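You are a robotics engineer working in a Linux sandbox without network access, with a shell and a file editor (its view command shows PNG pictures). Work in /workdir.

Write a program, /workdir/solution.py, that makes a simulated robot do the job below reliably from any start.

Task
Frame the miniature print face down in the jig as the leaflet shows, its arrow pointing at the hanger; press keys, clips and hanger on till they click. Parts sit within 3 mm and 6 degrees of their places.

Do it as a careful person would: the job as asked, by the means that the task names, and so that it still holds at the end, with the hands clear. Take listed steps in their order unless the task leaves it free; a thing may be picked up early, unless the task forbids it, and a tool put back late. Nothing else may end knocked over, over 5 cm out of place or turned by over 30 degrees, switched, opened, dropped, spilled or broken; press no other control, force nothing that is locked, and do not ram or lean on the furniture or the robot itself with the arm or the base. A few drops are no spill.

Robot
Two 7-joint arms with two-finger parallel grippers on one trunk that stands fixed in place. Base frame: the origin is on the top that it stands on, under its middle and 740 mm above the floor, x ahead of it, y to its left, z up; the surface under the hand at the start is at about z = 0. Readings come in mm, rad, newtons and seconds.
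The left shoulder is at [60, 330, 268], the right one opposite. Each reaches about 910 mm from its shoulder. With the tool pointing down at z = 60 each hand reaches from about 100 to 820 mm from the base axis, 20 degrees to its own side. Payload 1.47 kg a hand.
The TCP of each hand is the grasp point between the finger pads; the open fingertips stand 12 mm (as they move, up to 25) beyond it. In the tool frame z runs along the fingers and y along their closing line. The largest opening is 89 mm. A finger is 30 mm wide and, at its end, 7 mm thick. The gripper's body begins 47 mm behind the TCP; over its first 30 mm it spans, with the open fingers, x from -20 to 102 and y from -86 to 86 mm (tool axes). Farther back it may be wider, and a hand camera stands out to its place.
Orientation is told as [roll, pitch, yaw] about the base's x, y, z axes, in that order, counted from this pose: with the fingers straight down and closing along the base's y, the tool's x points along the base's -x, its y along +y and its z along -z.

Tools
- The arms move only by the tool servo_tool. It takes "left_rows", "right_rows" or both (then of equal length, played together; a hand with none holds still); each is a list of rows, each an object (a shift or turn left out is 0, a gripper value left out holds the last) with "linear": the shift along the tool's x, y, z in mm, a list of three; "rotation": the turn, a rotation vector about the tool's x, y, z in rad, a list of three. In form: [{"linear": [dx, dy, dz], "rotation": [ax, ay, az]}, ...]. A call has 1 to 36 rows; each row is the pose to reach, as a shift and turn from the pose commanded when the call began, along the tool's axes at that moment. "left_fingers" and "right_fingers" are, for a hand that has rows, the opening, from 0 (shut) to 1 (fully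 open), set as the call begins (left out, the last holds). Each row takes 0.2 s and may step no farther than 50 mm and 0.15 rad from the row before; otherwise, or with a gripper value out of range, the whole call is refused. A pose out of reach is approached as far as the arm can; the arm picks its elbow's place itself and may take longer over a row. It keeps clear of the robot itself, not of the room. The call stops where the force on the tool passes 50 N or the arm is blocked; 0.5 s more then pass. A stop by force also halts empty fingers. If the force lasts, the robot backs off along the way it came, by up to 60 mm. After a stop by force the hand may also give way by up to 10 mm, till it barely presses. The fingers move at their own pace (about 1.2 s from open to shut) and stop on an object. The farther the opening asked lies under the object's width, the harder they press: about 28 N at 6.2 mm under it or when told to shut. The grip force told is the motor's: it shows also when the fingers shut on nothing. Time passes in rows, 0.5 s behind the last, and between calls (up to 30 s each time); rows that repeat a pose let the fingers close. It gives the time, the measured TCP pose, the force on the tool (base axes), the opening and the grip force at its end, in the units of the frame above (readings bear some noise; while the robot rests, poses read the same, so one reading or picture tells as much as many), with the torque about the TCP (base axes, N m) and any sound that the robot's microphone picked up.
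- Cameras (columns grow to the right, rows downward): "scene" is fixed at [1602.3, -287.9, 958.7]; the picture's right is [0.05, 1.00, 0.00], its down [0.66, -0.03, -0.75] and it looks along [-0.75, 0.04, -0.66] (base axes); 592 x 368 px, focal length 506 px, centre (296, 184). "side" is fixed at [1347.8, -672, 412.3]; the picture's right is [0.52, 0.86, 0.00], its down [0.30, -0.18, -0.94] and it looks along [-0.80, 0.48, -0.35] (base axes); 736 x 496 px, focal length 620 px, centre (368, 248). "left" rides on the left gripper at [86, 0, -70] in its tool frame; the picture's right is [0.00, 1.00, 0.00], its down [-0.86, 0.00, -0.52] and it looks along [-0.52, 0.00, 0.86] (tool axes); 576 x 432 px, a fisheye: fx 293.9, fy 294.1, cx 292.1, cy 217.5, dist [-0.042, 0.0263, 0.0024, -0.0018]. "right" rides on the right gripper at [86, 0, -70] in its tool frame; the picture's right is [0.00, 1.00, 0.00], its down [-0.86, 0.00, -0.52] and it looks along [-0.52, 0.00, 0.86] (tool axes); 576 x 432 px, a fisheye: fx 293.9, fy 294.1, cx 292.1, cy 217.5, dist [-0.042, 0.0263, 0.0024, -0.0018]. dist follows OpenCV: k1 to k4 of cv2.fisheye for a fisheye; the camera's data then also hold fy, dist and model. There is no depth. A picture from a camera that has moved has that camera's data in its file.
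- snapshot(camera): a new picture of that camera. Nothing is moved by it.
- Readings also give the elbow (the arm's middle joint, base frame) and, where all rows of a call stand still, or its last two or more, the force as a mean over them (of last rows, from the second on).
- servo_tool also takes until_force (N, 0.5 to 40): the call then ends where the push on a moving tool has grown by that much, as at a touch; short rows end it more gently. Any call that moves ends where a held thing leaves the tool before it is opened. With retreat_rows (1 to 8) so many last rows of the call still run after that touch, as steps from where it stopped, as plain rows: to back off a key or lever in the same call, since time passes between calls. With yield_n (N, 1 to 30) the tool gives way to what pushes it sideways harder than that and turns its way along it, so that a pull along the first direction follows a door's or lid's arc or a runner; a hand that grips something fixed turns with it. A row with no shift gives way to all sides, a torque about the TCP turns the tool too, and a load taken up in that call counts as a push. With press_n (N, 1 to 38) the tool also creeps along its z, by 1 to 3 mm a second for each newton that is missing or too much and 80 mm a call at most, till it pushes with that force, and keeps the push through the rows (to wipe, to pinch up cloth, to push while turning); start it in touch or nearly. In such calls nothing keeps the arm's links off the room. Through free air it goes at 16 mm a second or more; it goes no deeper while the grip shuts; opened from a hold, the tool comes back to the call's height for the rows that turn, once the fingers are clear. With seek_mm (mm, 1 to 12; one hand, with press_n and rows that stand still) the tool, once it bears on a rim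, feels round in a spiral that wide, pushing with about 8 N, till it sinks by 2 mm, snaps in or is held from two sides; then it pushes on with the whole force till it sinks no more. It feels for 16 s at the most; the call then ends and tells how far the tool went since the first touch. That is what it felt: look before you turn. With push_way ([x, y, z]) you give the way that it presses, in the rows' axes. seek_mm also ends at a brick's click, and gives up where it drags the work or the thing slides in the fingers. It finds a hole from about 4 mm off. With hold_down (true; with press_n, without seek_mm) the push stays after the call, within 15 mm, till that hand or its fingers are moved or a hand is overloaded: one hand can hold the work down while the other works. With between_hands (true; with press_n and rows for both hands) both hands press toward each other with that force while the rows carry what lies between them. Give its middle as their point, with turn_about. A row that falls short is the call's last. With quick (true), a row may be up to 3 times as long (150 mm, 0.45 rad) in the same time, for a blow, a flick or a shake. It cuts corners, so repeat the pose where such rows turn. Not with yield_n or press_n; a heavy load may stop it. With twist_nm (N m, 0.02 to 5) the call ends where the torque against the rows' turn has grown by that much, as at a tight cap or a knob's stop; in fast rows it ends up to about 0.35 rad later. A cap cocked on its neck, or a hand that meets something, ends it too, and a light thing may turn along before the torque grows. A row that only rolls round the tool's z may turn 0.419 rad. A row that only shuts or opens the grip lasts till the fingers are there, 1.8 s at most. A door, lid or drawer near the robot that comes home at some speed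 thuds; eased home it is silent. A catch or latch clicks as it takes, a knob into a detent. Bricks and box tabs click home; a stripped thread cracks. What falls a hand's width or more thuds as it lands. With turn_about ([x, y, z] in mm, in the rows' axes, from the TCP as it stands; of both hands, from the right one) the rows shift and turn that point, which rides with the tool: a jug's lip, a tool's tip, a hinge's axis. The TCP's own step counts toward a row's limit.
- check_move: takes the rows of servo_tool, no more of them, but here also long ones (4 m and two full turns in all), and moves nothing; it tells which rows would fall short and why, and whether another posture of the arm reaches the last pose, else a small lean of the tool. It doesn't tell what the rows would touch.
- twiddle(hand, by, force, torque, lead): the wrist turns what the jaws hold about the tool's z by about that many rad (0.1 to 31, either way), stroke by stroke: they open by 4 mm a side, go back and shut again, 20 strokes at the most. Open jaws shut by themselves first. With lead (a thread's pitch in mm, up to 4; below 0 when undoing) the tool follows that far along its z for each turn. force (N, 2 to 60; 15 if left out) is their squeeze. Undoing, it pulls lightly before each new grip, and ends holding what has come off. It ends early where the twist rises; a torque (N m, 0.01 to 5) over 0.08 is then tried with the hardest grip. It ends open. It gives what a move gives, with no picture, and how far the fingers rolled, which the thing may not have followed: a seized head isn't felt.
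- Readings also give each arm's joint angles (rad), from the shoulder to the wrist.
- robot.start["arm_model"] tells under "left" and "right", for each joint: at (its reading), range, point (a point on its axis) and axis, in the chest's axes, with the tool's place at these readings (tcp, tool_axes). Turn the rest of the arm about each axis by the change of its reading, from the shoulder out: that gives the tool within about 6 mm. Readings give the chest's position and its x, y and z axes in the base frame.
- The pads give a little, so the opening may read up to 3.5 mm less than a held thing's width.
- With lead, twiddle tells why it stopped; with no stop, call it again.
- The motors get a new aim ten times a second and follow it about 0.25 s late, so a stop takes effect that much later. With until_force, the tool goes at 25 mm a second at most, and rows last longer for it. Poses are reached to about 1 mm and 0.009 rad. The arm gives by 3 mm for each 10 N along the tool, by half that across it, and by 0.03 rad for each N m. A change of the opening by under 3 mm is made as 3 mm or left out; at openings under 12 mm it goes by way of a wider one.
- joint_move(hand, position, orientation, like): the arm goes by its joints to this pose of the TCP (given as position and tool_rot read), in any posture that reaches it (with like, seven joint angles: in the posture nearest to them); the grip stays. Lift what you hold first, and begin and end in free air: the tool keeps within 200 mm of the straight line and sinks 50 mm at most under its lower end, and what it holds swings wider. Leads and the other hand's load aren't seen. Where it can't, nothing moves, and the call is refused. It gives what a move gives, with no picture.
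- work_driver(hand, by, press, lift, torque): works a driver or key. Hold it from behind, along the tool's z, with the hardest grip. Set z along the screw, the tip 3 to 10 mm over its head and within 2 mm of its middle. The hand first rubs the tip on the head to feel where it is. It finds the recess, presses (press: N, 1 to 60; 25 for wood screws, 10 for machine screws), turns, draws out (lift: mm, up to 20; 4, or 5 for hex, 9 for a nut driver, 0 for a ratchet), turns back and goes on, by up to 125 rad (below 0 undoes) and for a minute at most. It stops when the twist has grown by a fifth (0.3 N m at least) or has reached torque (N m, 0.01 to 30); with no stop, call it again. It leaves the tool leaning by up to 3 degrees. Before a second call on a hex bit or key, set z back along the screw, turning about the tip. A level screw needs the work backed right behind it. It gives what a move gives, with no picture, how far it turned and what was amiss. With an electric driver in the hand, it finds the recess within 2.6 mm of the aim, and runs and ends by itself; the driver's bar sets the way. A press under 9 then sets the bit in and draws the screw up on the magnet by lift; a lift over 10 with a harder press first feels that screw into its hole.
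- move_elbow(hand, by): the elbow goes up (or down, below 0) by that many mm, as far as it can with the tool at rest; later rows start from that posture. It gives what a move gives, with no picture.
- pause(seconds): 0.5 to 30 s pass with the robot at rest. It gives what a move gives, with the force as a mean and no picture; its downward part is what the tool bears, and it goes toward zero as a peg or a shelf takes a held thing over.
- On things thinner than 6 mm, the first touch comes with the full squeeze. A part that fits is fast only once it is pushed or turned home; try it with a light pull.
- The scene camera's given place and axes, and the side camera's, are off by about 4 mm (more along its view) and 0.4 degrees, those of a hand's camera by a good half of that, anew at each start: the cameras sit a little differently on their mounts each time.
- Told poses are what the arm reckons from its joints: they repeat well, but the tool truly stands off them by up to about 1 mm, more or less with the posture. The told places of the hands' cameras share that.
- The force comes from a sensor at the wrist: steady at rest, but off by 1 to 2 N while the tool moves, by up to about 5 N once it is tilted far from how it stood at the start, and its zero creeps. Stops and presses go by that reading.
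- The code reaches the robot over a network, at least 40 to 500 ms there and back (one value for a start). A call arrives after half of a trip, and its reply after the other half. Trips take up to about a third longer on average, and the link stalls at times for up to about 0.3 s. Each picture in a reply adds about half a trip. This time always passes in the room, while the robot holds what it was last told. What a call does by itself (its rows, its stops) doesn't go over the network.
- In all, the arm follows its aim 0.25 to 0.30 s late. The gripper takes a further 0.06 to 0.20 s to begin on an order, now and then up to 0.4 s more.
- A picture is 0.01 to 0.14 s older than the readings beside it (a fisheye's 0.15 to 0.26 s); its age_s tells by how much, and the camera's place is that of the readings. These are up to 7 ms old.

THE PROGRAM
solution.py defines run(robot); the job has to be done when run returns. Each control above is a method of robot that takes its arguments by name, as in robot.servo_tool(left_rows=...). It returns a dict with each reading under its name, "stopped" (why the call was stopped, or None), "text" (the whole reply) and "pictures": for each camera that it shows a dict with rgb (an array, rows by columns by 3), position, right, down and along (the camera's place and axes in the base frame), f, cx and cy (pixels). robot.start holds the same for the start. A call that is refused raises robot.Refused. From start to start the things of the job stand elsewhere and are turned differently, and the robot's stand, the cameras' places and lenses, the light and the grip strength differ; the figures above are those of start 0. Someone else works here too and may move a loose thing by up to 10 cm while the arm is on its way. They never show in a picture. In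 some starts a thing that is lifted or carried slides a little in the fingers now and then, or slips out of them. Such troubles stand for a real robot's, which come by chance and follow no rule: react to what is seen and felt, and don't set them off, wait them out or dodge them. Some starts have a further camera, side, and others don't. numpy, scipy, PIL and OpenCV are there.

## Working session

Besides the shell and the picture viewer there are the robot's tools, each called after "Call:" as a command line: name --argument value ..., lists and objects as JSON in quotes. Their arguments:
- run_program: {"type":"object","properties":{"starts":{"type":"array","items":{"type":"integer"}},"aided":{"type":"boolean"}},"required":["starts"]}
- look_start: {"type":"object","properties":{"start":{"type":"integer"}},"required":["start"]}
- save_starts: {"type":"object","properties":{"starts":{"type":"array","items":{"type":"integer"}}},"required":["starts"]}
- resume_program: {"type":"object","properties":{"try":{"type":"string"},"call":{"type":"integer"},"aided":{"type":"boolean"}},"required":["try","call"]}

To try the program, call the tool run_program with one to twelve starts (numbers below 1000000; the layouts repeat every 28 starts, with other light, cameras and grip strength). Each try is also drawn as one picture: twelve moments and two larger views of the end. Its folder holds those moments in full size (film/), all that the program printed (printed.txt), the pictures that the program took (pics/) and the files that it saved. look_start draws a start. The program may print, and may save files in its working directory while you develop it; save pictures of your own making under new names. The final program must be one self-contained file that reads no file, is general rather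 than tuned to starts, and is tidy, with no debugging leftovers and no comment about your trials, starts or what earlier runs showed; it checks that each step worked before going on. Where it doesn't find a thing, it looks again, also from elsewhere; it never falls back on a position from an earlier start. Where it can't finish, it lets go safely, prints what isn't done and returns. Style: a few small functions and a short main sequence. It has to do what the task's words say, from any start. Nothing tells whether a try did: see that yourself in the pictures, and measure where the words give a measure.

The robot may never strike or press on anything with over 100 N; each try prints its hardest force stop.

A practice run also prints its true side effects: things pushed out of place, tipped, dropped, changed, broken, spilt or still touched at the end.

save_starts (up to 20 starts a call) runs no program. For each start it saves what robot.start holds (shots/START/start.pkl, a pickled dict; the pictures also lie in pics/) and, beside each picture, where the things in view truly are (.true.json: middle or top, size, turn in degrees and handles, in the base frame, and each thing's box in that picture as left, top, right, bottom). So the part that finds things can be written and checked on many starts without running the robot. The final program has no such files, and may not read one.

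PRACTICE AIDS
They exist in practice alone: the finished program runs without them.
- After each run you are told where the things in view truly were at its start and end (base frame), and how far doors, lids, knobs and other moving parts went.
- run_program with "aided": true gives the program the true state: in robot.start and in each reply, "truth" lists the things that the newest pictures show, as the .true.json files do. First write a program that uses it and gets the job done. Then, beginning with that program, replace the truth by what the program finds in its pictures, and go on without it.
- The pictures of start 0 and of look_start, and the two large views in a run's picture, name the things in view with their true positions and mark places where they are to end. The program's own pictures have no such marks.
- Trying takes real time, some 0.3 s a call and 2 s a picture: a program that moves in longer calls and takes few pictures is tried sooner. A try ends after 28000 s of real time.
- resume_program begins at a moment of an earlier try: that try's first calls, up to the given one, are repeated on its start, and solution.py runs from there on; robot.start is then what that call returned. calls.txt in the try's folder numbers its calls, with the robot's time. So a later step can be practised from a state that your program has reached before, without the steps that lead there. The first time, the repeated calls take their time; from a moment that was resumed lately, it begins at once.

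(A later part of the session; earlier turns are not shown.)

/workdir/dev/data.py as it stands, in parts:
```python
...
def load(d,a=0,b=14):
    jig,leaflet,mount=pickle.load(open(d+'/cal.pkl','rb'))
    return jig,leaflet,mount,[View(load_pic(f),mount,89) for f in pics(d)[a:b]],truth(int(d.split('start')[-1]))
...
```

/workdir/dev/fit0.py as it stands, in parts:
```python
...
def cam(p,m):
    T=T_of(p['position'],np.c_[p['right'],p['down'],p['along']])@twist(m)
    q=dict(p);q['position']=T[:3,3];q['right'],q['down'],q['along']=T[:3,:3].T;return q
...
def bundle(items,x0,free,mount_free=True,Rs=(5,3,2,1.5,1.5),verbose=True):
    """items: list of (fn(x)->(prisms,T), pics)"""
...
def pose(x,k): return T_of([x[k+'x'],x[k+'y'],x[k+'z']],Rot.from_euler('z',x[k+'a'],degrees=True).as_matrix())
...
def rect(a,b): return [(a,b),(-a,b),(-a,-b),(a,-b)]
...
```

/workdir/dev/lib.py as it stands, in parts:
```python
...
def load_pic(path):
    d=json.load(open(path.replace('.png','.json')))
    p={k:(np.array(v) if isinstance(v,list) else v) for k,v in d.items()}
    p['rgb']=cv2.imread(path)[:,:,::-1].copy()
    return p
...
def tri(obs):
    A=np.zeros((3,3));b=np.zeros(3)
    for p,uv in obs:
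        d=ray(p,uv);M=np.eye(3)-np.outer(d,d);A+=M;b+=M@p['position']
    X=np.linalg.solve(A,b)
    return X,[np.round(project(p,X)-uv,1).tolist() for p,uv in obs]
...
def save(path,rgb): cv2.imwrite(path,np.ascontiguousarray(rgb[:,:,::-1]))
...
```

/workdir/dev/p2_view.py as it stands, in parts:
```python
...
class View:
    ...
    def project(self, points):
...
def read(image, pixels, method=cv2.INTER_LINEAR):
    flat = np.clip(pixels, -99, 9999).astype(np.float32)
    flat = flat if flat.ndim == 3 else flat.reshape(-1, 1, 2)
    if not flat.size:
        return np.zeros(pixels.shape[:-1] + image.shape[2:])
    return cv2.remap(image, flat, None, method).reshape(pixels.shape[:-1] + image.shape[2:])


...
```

View /tmp/a.png

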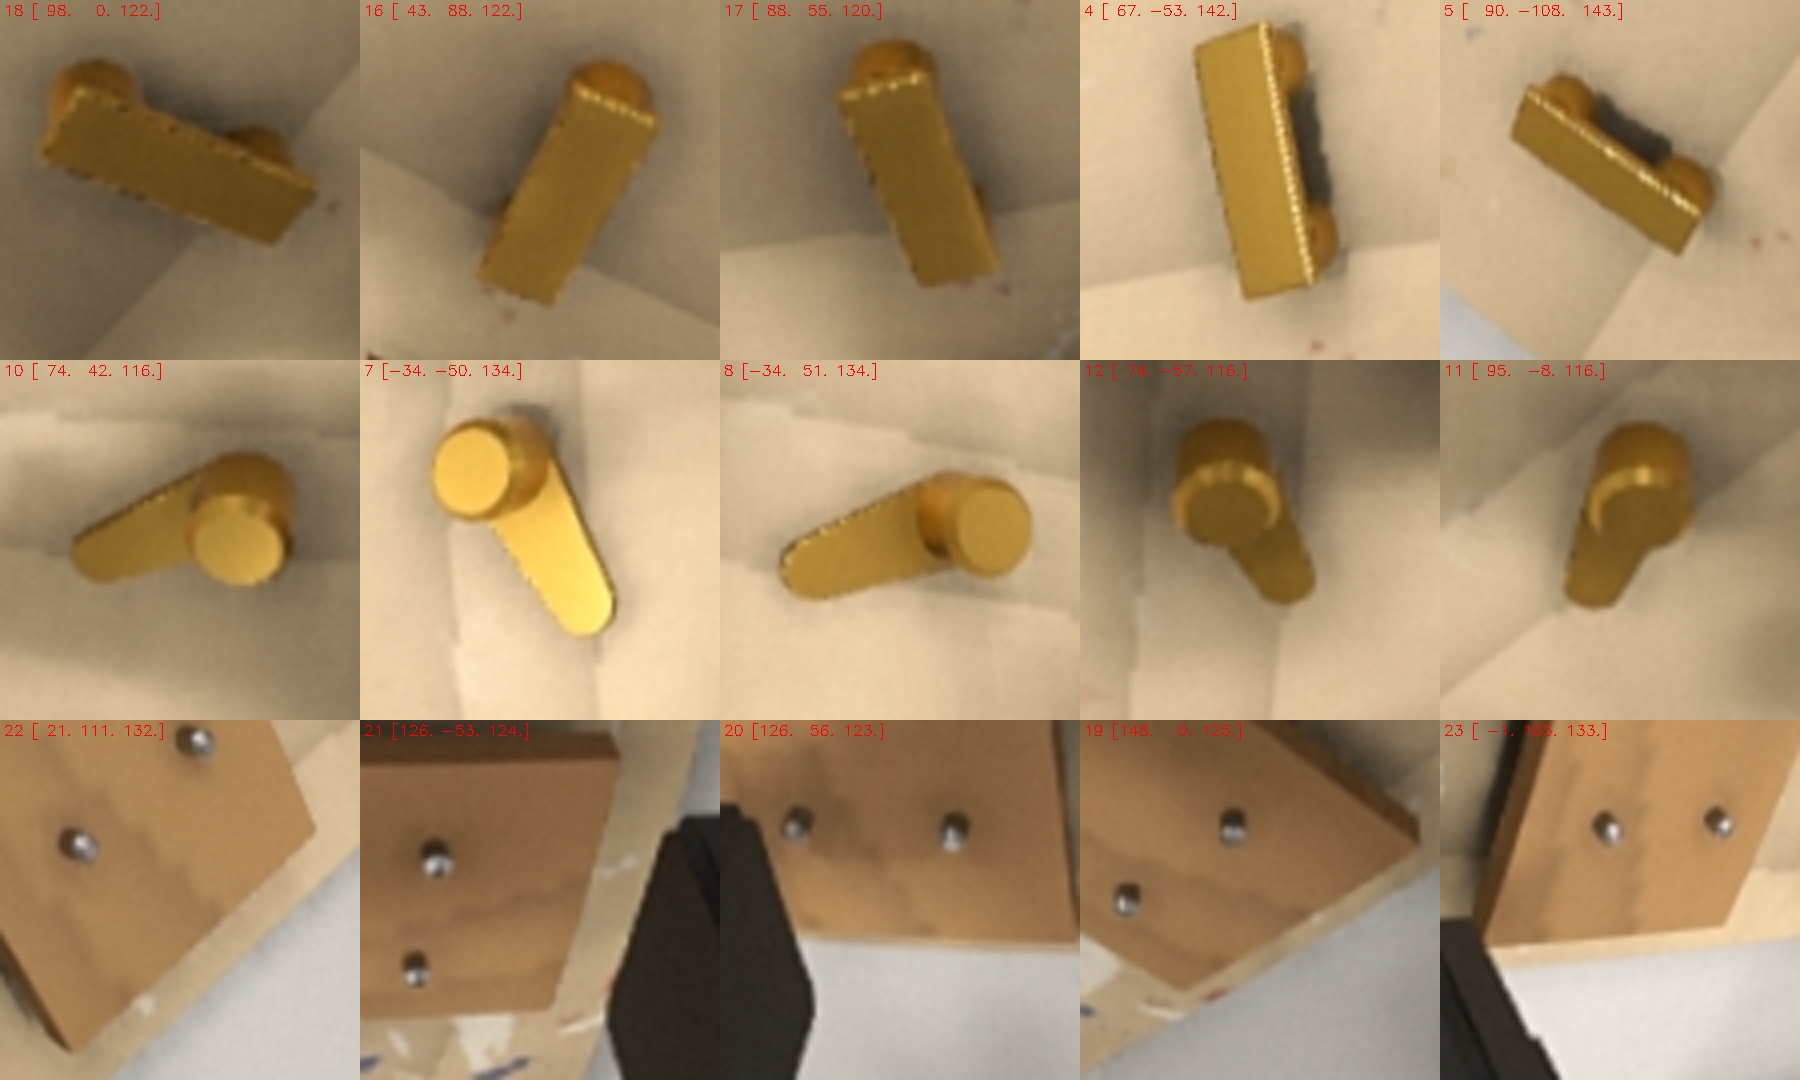

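```bash
cd /workdir/dev; cat > /tmp/m.py <<'E'
import sys;sys.path.insert(0,'/workdir/dev')
from fit0 import *
fs=sorted(glob.glob('../runs/005_start24/pics/0*_right.png'))[1:];P=[load_pic(f) for f in fs]
x=pickle.load(open('x24.pkl','rb'));print({k:round(float(v),2) for k,v in x.items() if k in('jx','jy','jz','lz','pz','kz','kl','kw','kn','m0','m1','m2','pc','pn','pw','pl','L','S','rw')})
def circ(r,c=0,n=16): a=np.arange(n)*2*np.pi/n;return np.c_[r*np.cos(a)+c,r*np.sin(a)]
def hang(x): return [(rect(x['hl'],x['hw']),-2,0,1)],pose(x,'h')
Q=[cam(P[i],[x['m%d'%k] for k in range(6)]) for i in range(len(P))]
c=np.array([393,52,15.])
def px(i,u,v):
    a=project(P[i],c).round();return Q[i],a-45+(np.array([u,v])+.5)/4-.5
A=tri([px(18,78,88),px(16,572-360,82)]);print(A)
x.update(hx=393,hy=52,hz=21,ha=50,hl=17,hw=5.5)
x=bundle([(hang,[P[i] for i in(18,16,17,4,5)])],x,['hx','hy','hz','ha'],Rs=(8,6,4))
x=bundle([(hang,[P[i] for i in(18,16,17,4,5)])],x,['hx','hy','hz','ha','hl','hw'],Rs=(3,2,1.5,1.5))
def draw(i,polys,T,c,s=6,r=35):
    u,v=project(Q[i],c).round().astype(int);im=np.pad(P[i]['rgb'],((60,60),(60,60),(0,0)))[v+60-r:v+60+r,u+60-r:u+60+r];im=cv2.resize(im,None,fx=s,fy=s,interpolation=cv2.INTER_CUBIC)
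    for poly,z in polys:
        X=np.c_[poly,np.full(len(poly),z)]@T[:3,:3].T+T[:3,3];uv=(project(Q[i],X)-[u-r,v-r]+.5)*s-.5
        cv2.polylines(im,[(uv*16).round().astype(np.int32)],True,(0,0,255),1,cv2.LINE_AA,4)
    return im
T=pose(x,'h');T[2,3]=9;H=x['hz']-9
r1=[draw(i,[(np.array(rect(x['hl'],x['hw'])),H),(circ(6,12),0),(circ(6,-12),0)],T,T[:3,3]+[0,0,6],5,45) for i in(18,16,4,5)]
# clip
def clip(x):
    t=np.vstack([circ(x['tr0'])[4:13],circ(x['tr'],x['tl'])[12:],circ(x['tr'],x['tl'])[:5]])
    return [(t,0,x['th'],1),(circ(x['cr']),0,x['ch'],1)],pose(x,'c')
a=np.radians(160);x.update(cx=535-9.5*np.cos(a),cy=-101-9.5*np.sin(a),cz=9,ca=160,tr0=5.5,tr=4,tl=21,th=2,cr=5,ch=12)
x=bundle([(clip,[P[i] for i in(10,7,8,12,11)])],x,['cx','cy','ca'],Rs=(6,4,3))
x=bundle([(clip,[P[i] for i in(10,7,8,12,11)])],x,['cx','cy','ca','tr0','tr','tl','th','cr','ch'],Rs=(2,1.5,1.5))
T=pose(x,'c');pr=clip(x)[0]
r2=[draw(i,[(pr[0][0],x['th']),(pr[1][0],x['ch']),(circ(6),0),(circ(6),10.5)],T,T[:3,3]+[-8,3,6],5,45) for i in(10,7,8,12)]
def back(x): return [(rect(60,27.5),-6,0,1)],pose(x,'b')
x.update(bx=301,by=-145,bz=23,ba=-135)
x=bundle([(back,[P[i] for i in(19,20,21,22,23)])],x,['bx','by','bz','ba'],Rs=(6,4,2,1.5))
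T=pose(x,'b');c=np.array([264,-182,25.])
def px2(i,u,v): return Q[i],project(P[i],c).round()-45+(np.array([u,v])+.5)/4-.5
for o in ([px2(22,82,848-720),px2(21,436-360,866-720),px2(20,953-720,838-720),px2(23,1610-1440,833-720)],[px2(22,198,746-720),px2(21,415-360,975-720),px2(20,796-720,830-720),px2(23,1720-1440,826-720)]):
    X,e=tri(o);print(np.linalg.solve(T,np.r_[X,1]),e)
r3=[draw(i,[(circ(2)+[36,s*12],z) for s in(1,-1) for z in(0,5)],T,T[:3,:3]@[36,0,0]+T[:3,3],5,45) for i in(19,20,21,22)]
save('/tmp/a.png',np.vstack([np.hstack(r) for r in(r1,r2,r3)]))
E
python3 /tmp/m.py
```

```text
{'m0': 1.02, 'm1': -1.36, 'm2': 3.17, 'jx': 531.52, 'jy': -262.61, 'jz': 21.43, 'lz': 26.06, 'L': 90.23, 'S': 57.52, 'rw': 30.03, 'pc': 21.03, 'pn': 3.5, 'pw': 6.25, 'pl': 9.59, 'pz': 17.88, 'kz': 22.07, 'kl': 9.28, 'kw': 5.73, 'kn': 2.86}
(array([401.36561823,  61.19308552,   1.65276866]), [[2.1, 2.8], [2.3, -2.6]])
{'hx': 399.14, 'hy': 56.32, 'hz': 25.12, 'ha': 50.04}
[(4, 1.82), (44, 0.29), (9, 1.37), (9, 2.08), (21, 0.27)]
{'hx': 399.76, 'hy': 57.1, 'hz': 25.26, 'ha': 49.85, 'hl': 16.02, 'hw': 5.58}
[(1, 1.53), (42, 0.16), (8, 0.22), (5, 0.81), (13, 0.11)]
{'cx': 545.17, 'cy': -104.19, 'ca': 163.42}
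[(43, 1.27), (44, 1.58), (46, 0.85), (37, 1.61), (36, 0.72)]
{'cx': 544.77, 'cy': -104.67, 'ca': 161.68, 'tr0': 5.73, 'tr': 4.15, 'tl': 21.14, 'th': -0.31, 'cr': 5.48, 'ch': 10.51}
[(41, 0.39), (42, 0.38), (38, 0.38), (34, 0.26), (37, 0.28)]
{'bx': 301.2, 'by': -146.09, 'bz': 22.58, 'ba': -135.03}
[(157, 0.2), (147, 0.24), (135, 0.4), (110, 0.57), (135, 0.22)]
[ 4.28260054e+01  3.45534496e-02 -1.12359625e+01  1.00000000e+00] [[7.3, -5.3], [8.6, -3.3], [-12.8, -5.4], [0.9, -2.1]]
[25.56013673 -0.24671923 15.84882062  1.        ] [[-6.7, 3.2], [-8.2, 2.9], [9.8, 6.0], [-0.1, 2.4]]
```

View /tmp/a.png

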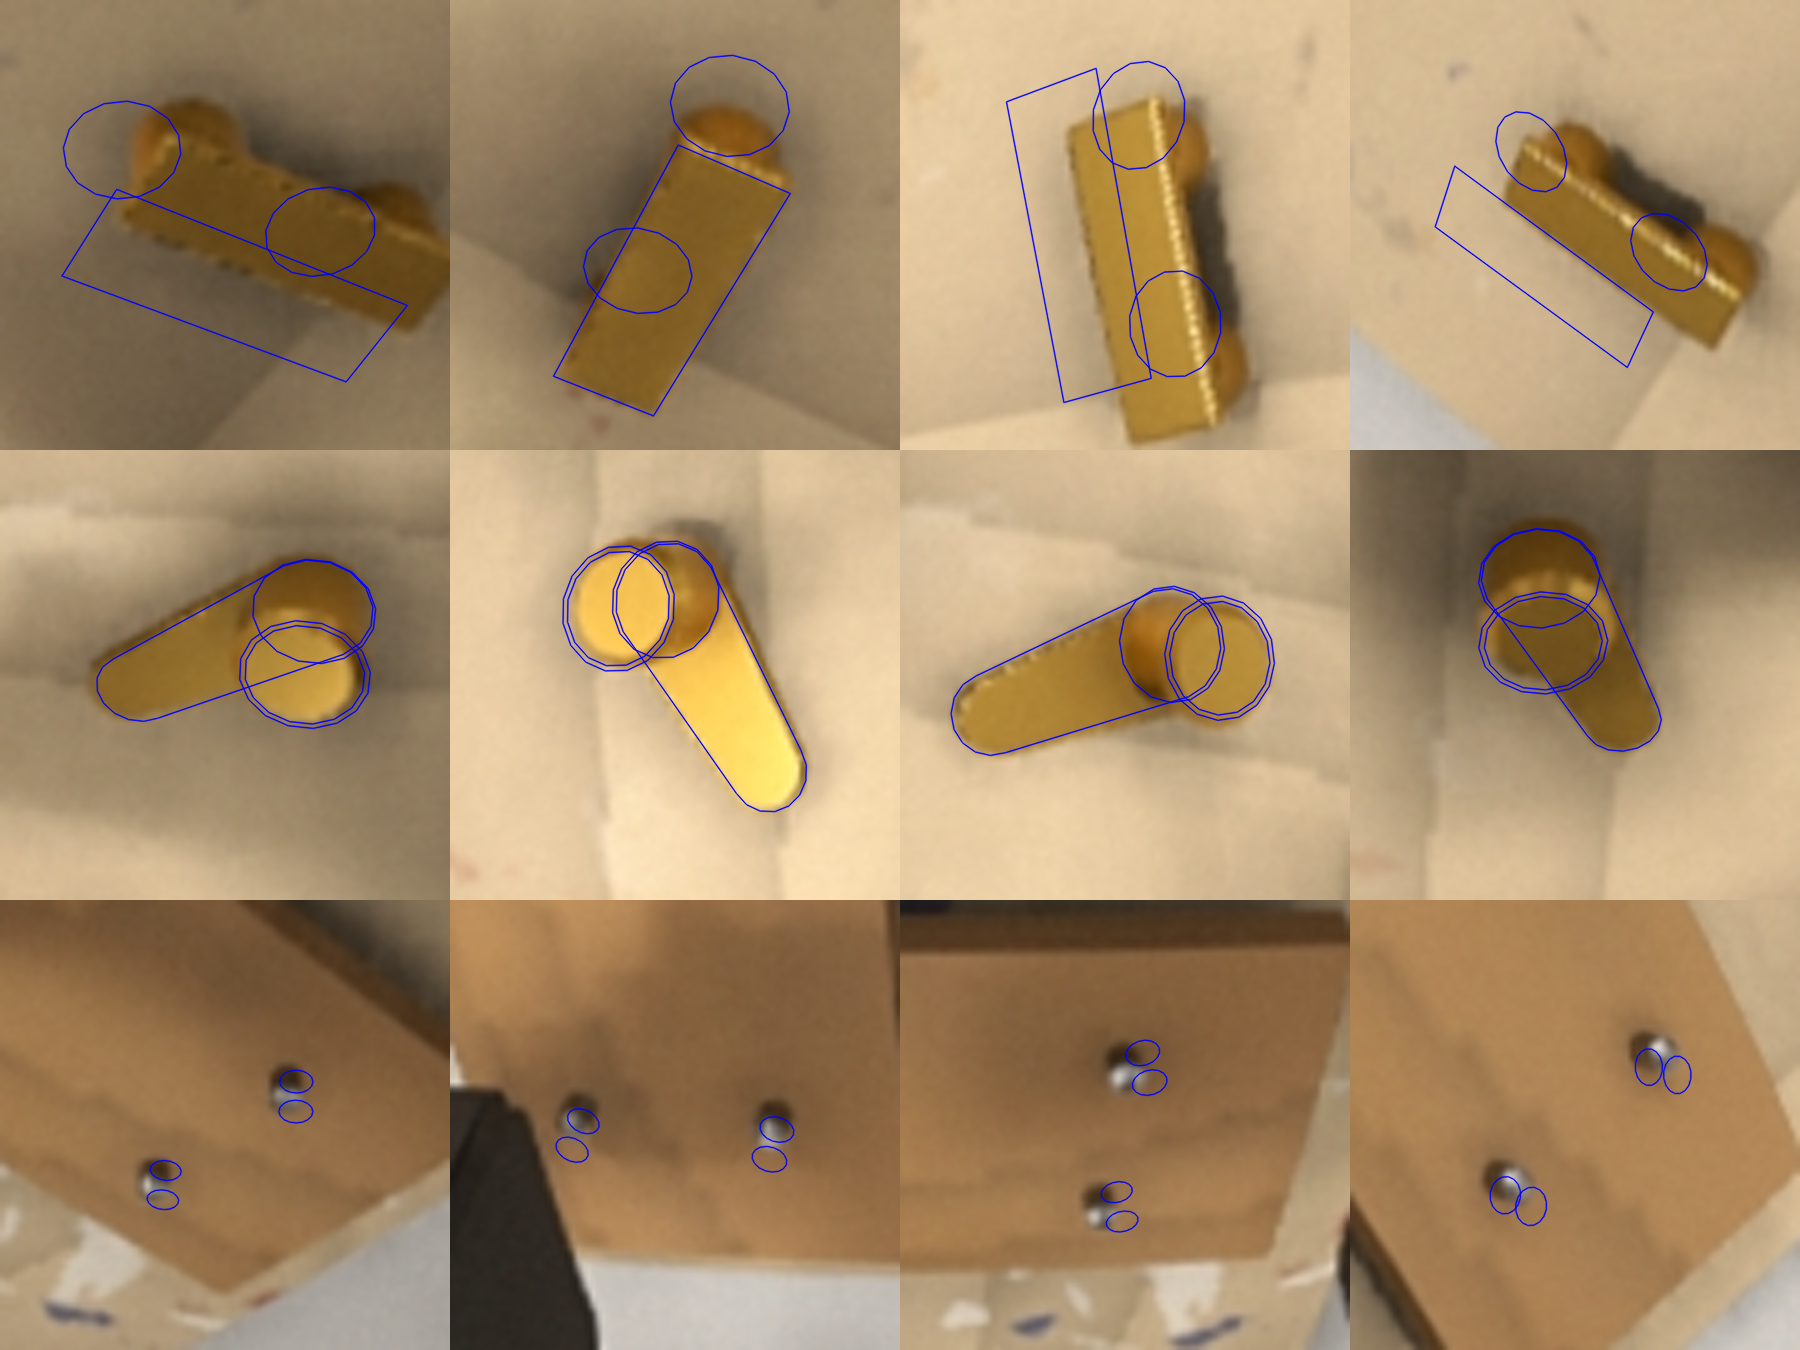

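```bash
cd /workdir/dev; python3 - <<'E'
s=open('/tmp/m.py').read()
s=s.replace("def circ(","x.update(zip(['m%d'%i for i in range(6)],(0.66,-0.65,1.88,0.25,0.31,0.04)))\ndef circ(")
s=s.replace("A=tri([px(18,78,88),px(16,572-360,82)]);print(A)","A=[tri([px(18,*a),px(16,b[0]-360,b[1])])[0] for a,b in(((78,88),(657,118)),((42,155),(572,86)),((272,244),(476,276)),((316,188),(552,303)))];print(np.array(A));A=np.mean(A,0)")
s=s.replace("x.update(hx=393,hy=52,hz=21,","x.update(hx=A[0],hy=A[1],hz=A[2],").replace("Rs=(8,6,4)","Rs=(4,3)")
s=s.replace("(circ(6,12),0),(circ(6,-12),0)","(circ(5.5,12),0),(circ(5.5,-12),0)")
s=s.replace("px2(20,953-720,838-720),px2(23,1610-1440,833-720)]","px2(20,796-720,830-720),px2(23,1610-1440,833-720)]").replace("px2(21,415-360,975-720),px2(20,796-720,830-720)","px2(21,415-360,975-720),px2(20,953-720,838-720)")
s=s.replace("circ(2)+[36,s*12],z) for s in(1,-1) for z in(0,5)","circ(2.2)+[34,s*12],z) for s in(1,-1) for z in(0,4)").replace("['cx','cy','ca','tr0','tr','tl','th','cr','ch']","['cx','cy','ca','tr0','tr','tl','th','cr','ch']").replace("Rs=(6,4,3))\nx=bundle([(clip","Rs=(6,4,3,2))\nx=bundle([(clip")
open('/tmp/m.py','w').write(s)
E
python3 /tmp/m.py
```

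```text
{'m0': 1.02, 'm1': -1.36, 'm2': 3.17, 'jx': 531.52, 'jy': -262.61, 'jz': 21.43, 'lz': 26.06, 'L': 90.23, 'S': 57.52, 'rw': 30.03, 'pc': 21.03, 'pn': 3.5, 'pw': 6.25, 'pl': 9.59, 'pz': 17.88, 'kz': 22.07, 'kl': 9.28, 'kw': 5.73, 'kn': 2.86}
[[412.31831894  60.87752536  16.35667563]
 [403.19586053  67.31473535  15.88414491]
 [381.29654142  40.20972997  16.6253804 ]
 [390.33329073  33.67126295  17.27542824]]
{'hx': 397.31, 'hy': 50.46, 'hz': 18.06, 'ha': 49.66}
[(43, 0.86), (44, 0.48), (44, 0.71), (42, 1.23), (44, 0.81)]
{'hx': 396.64, 'hy': 50.12, 'hz': 17.37, 'ha': 50.51, 'hl': 17.34, 'hw': 6.1}
[(35, 0.74), (46, 0.23), (38, 0.67), (26, 0.95), (43, 0.21)]
{'cx': 544.93, 'cy': -105.29, 'ca': 159.83}
[(38, 1.22), (45, 0.3), (47, 0.79), (38, 0.59), (35, 0.48)]
{'cx': 544.82, 'cy': -105.22, 'ca': 160.0, 'tr0': 6.48, 'tr': 4.25, 'tl': 21.22, 'th': 0.82, 'cr': 5.11, 'ch': 11.57}
[(34, 0.43), (48, 0.22), (47, 0.15), (44, 0.29), (42, 0.23)]
{'bx': 301.25, 'by': -146.04, 'bz': 23.87, 'ba': -134.84}
[(157, 0.19), (147, 0.3), (135, 0.29), (111, 0.81), (132, 0.33)]
[38.44918384 -7.71621957 -5.84683619  1.        ] [[0.1, -0.9], [1.4, 11.6], [11.6, -3.4], [-3.0, -1.9]]
[28.83855023  7.42153908 11.65973555  1.        ] [[0.7, -0.6], [-2.0, -11.7], [-12.6, 3.7], [3.6, 2.6]]
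```

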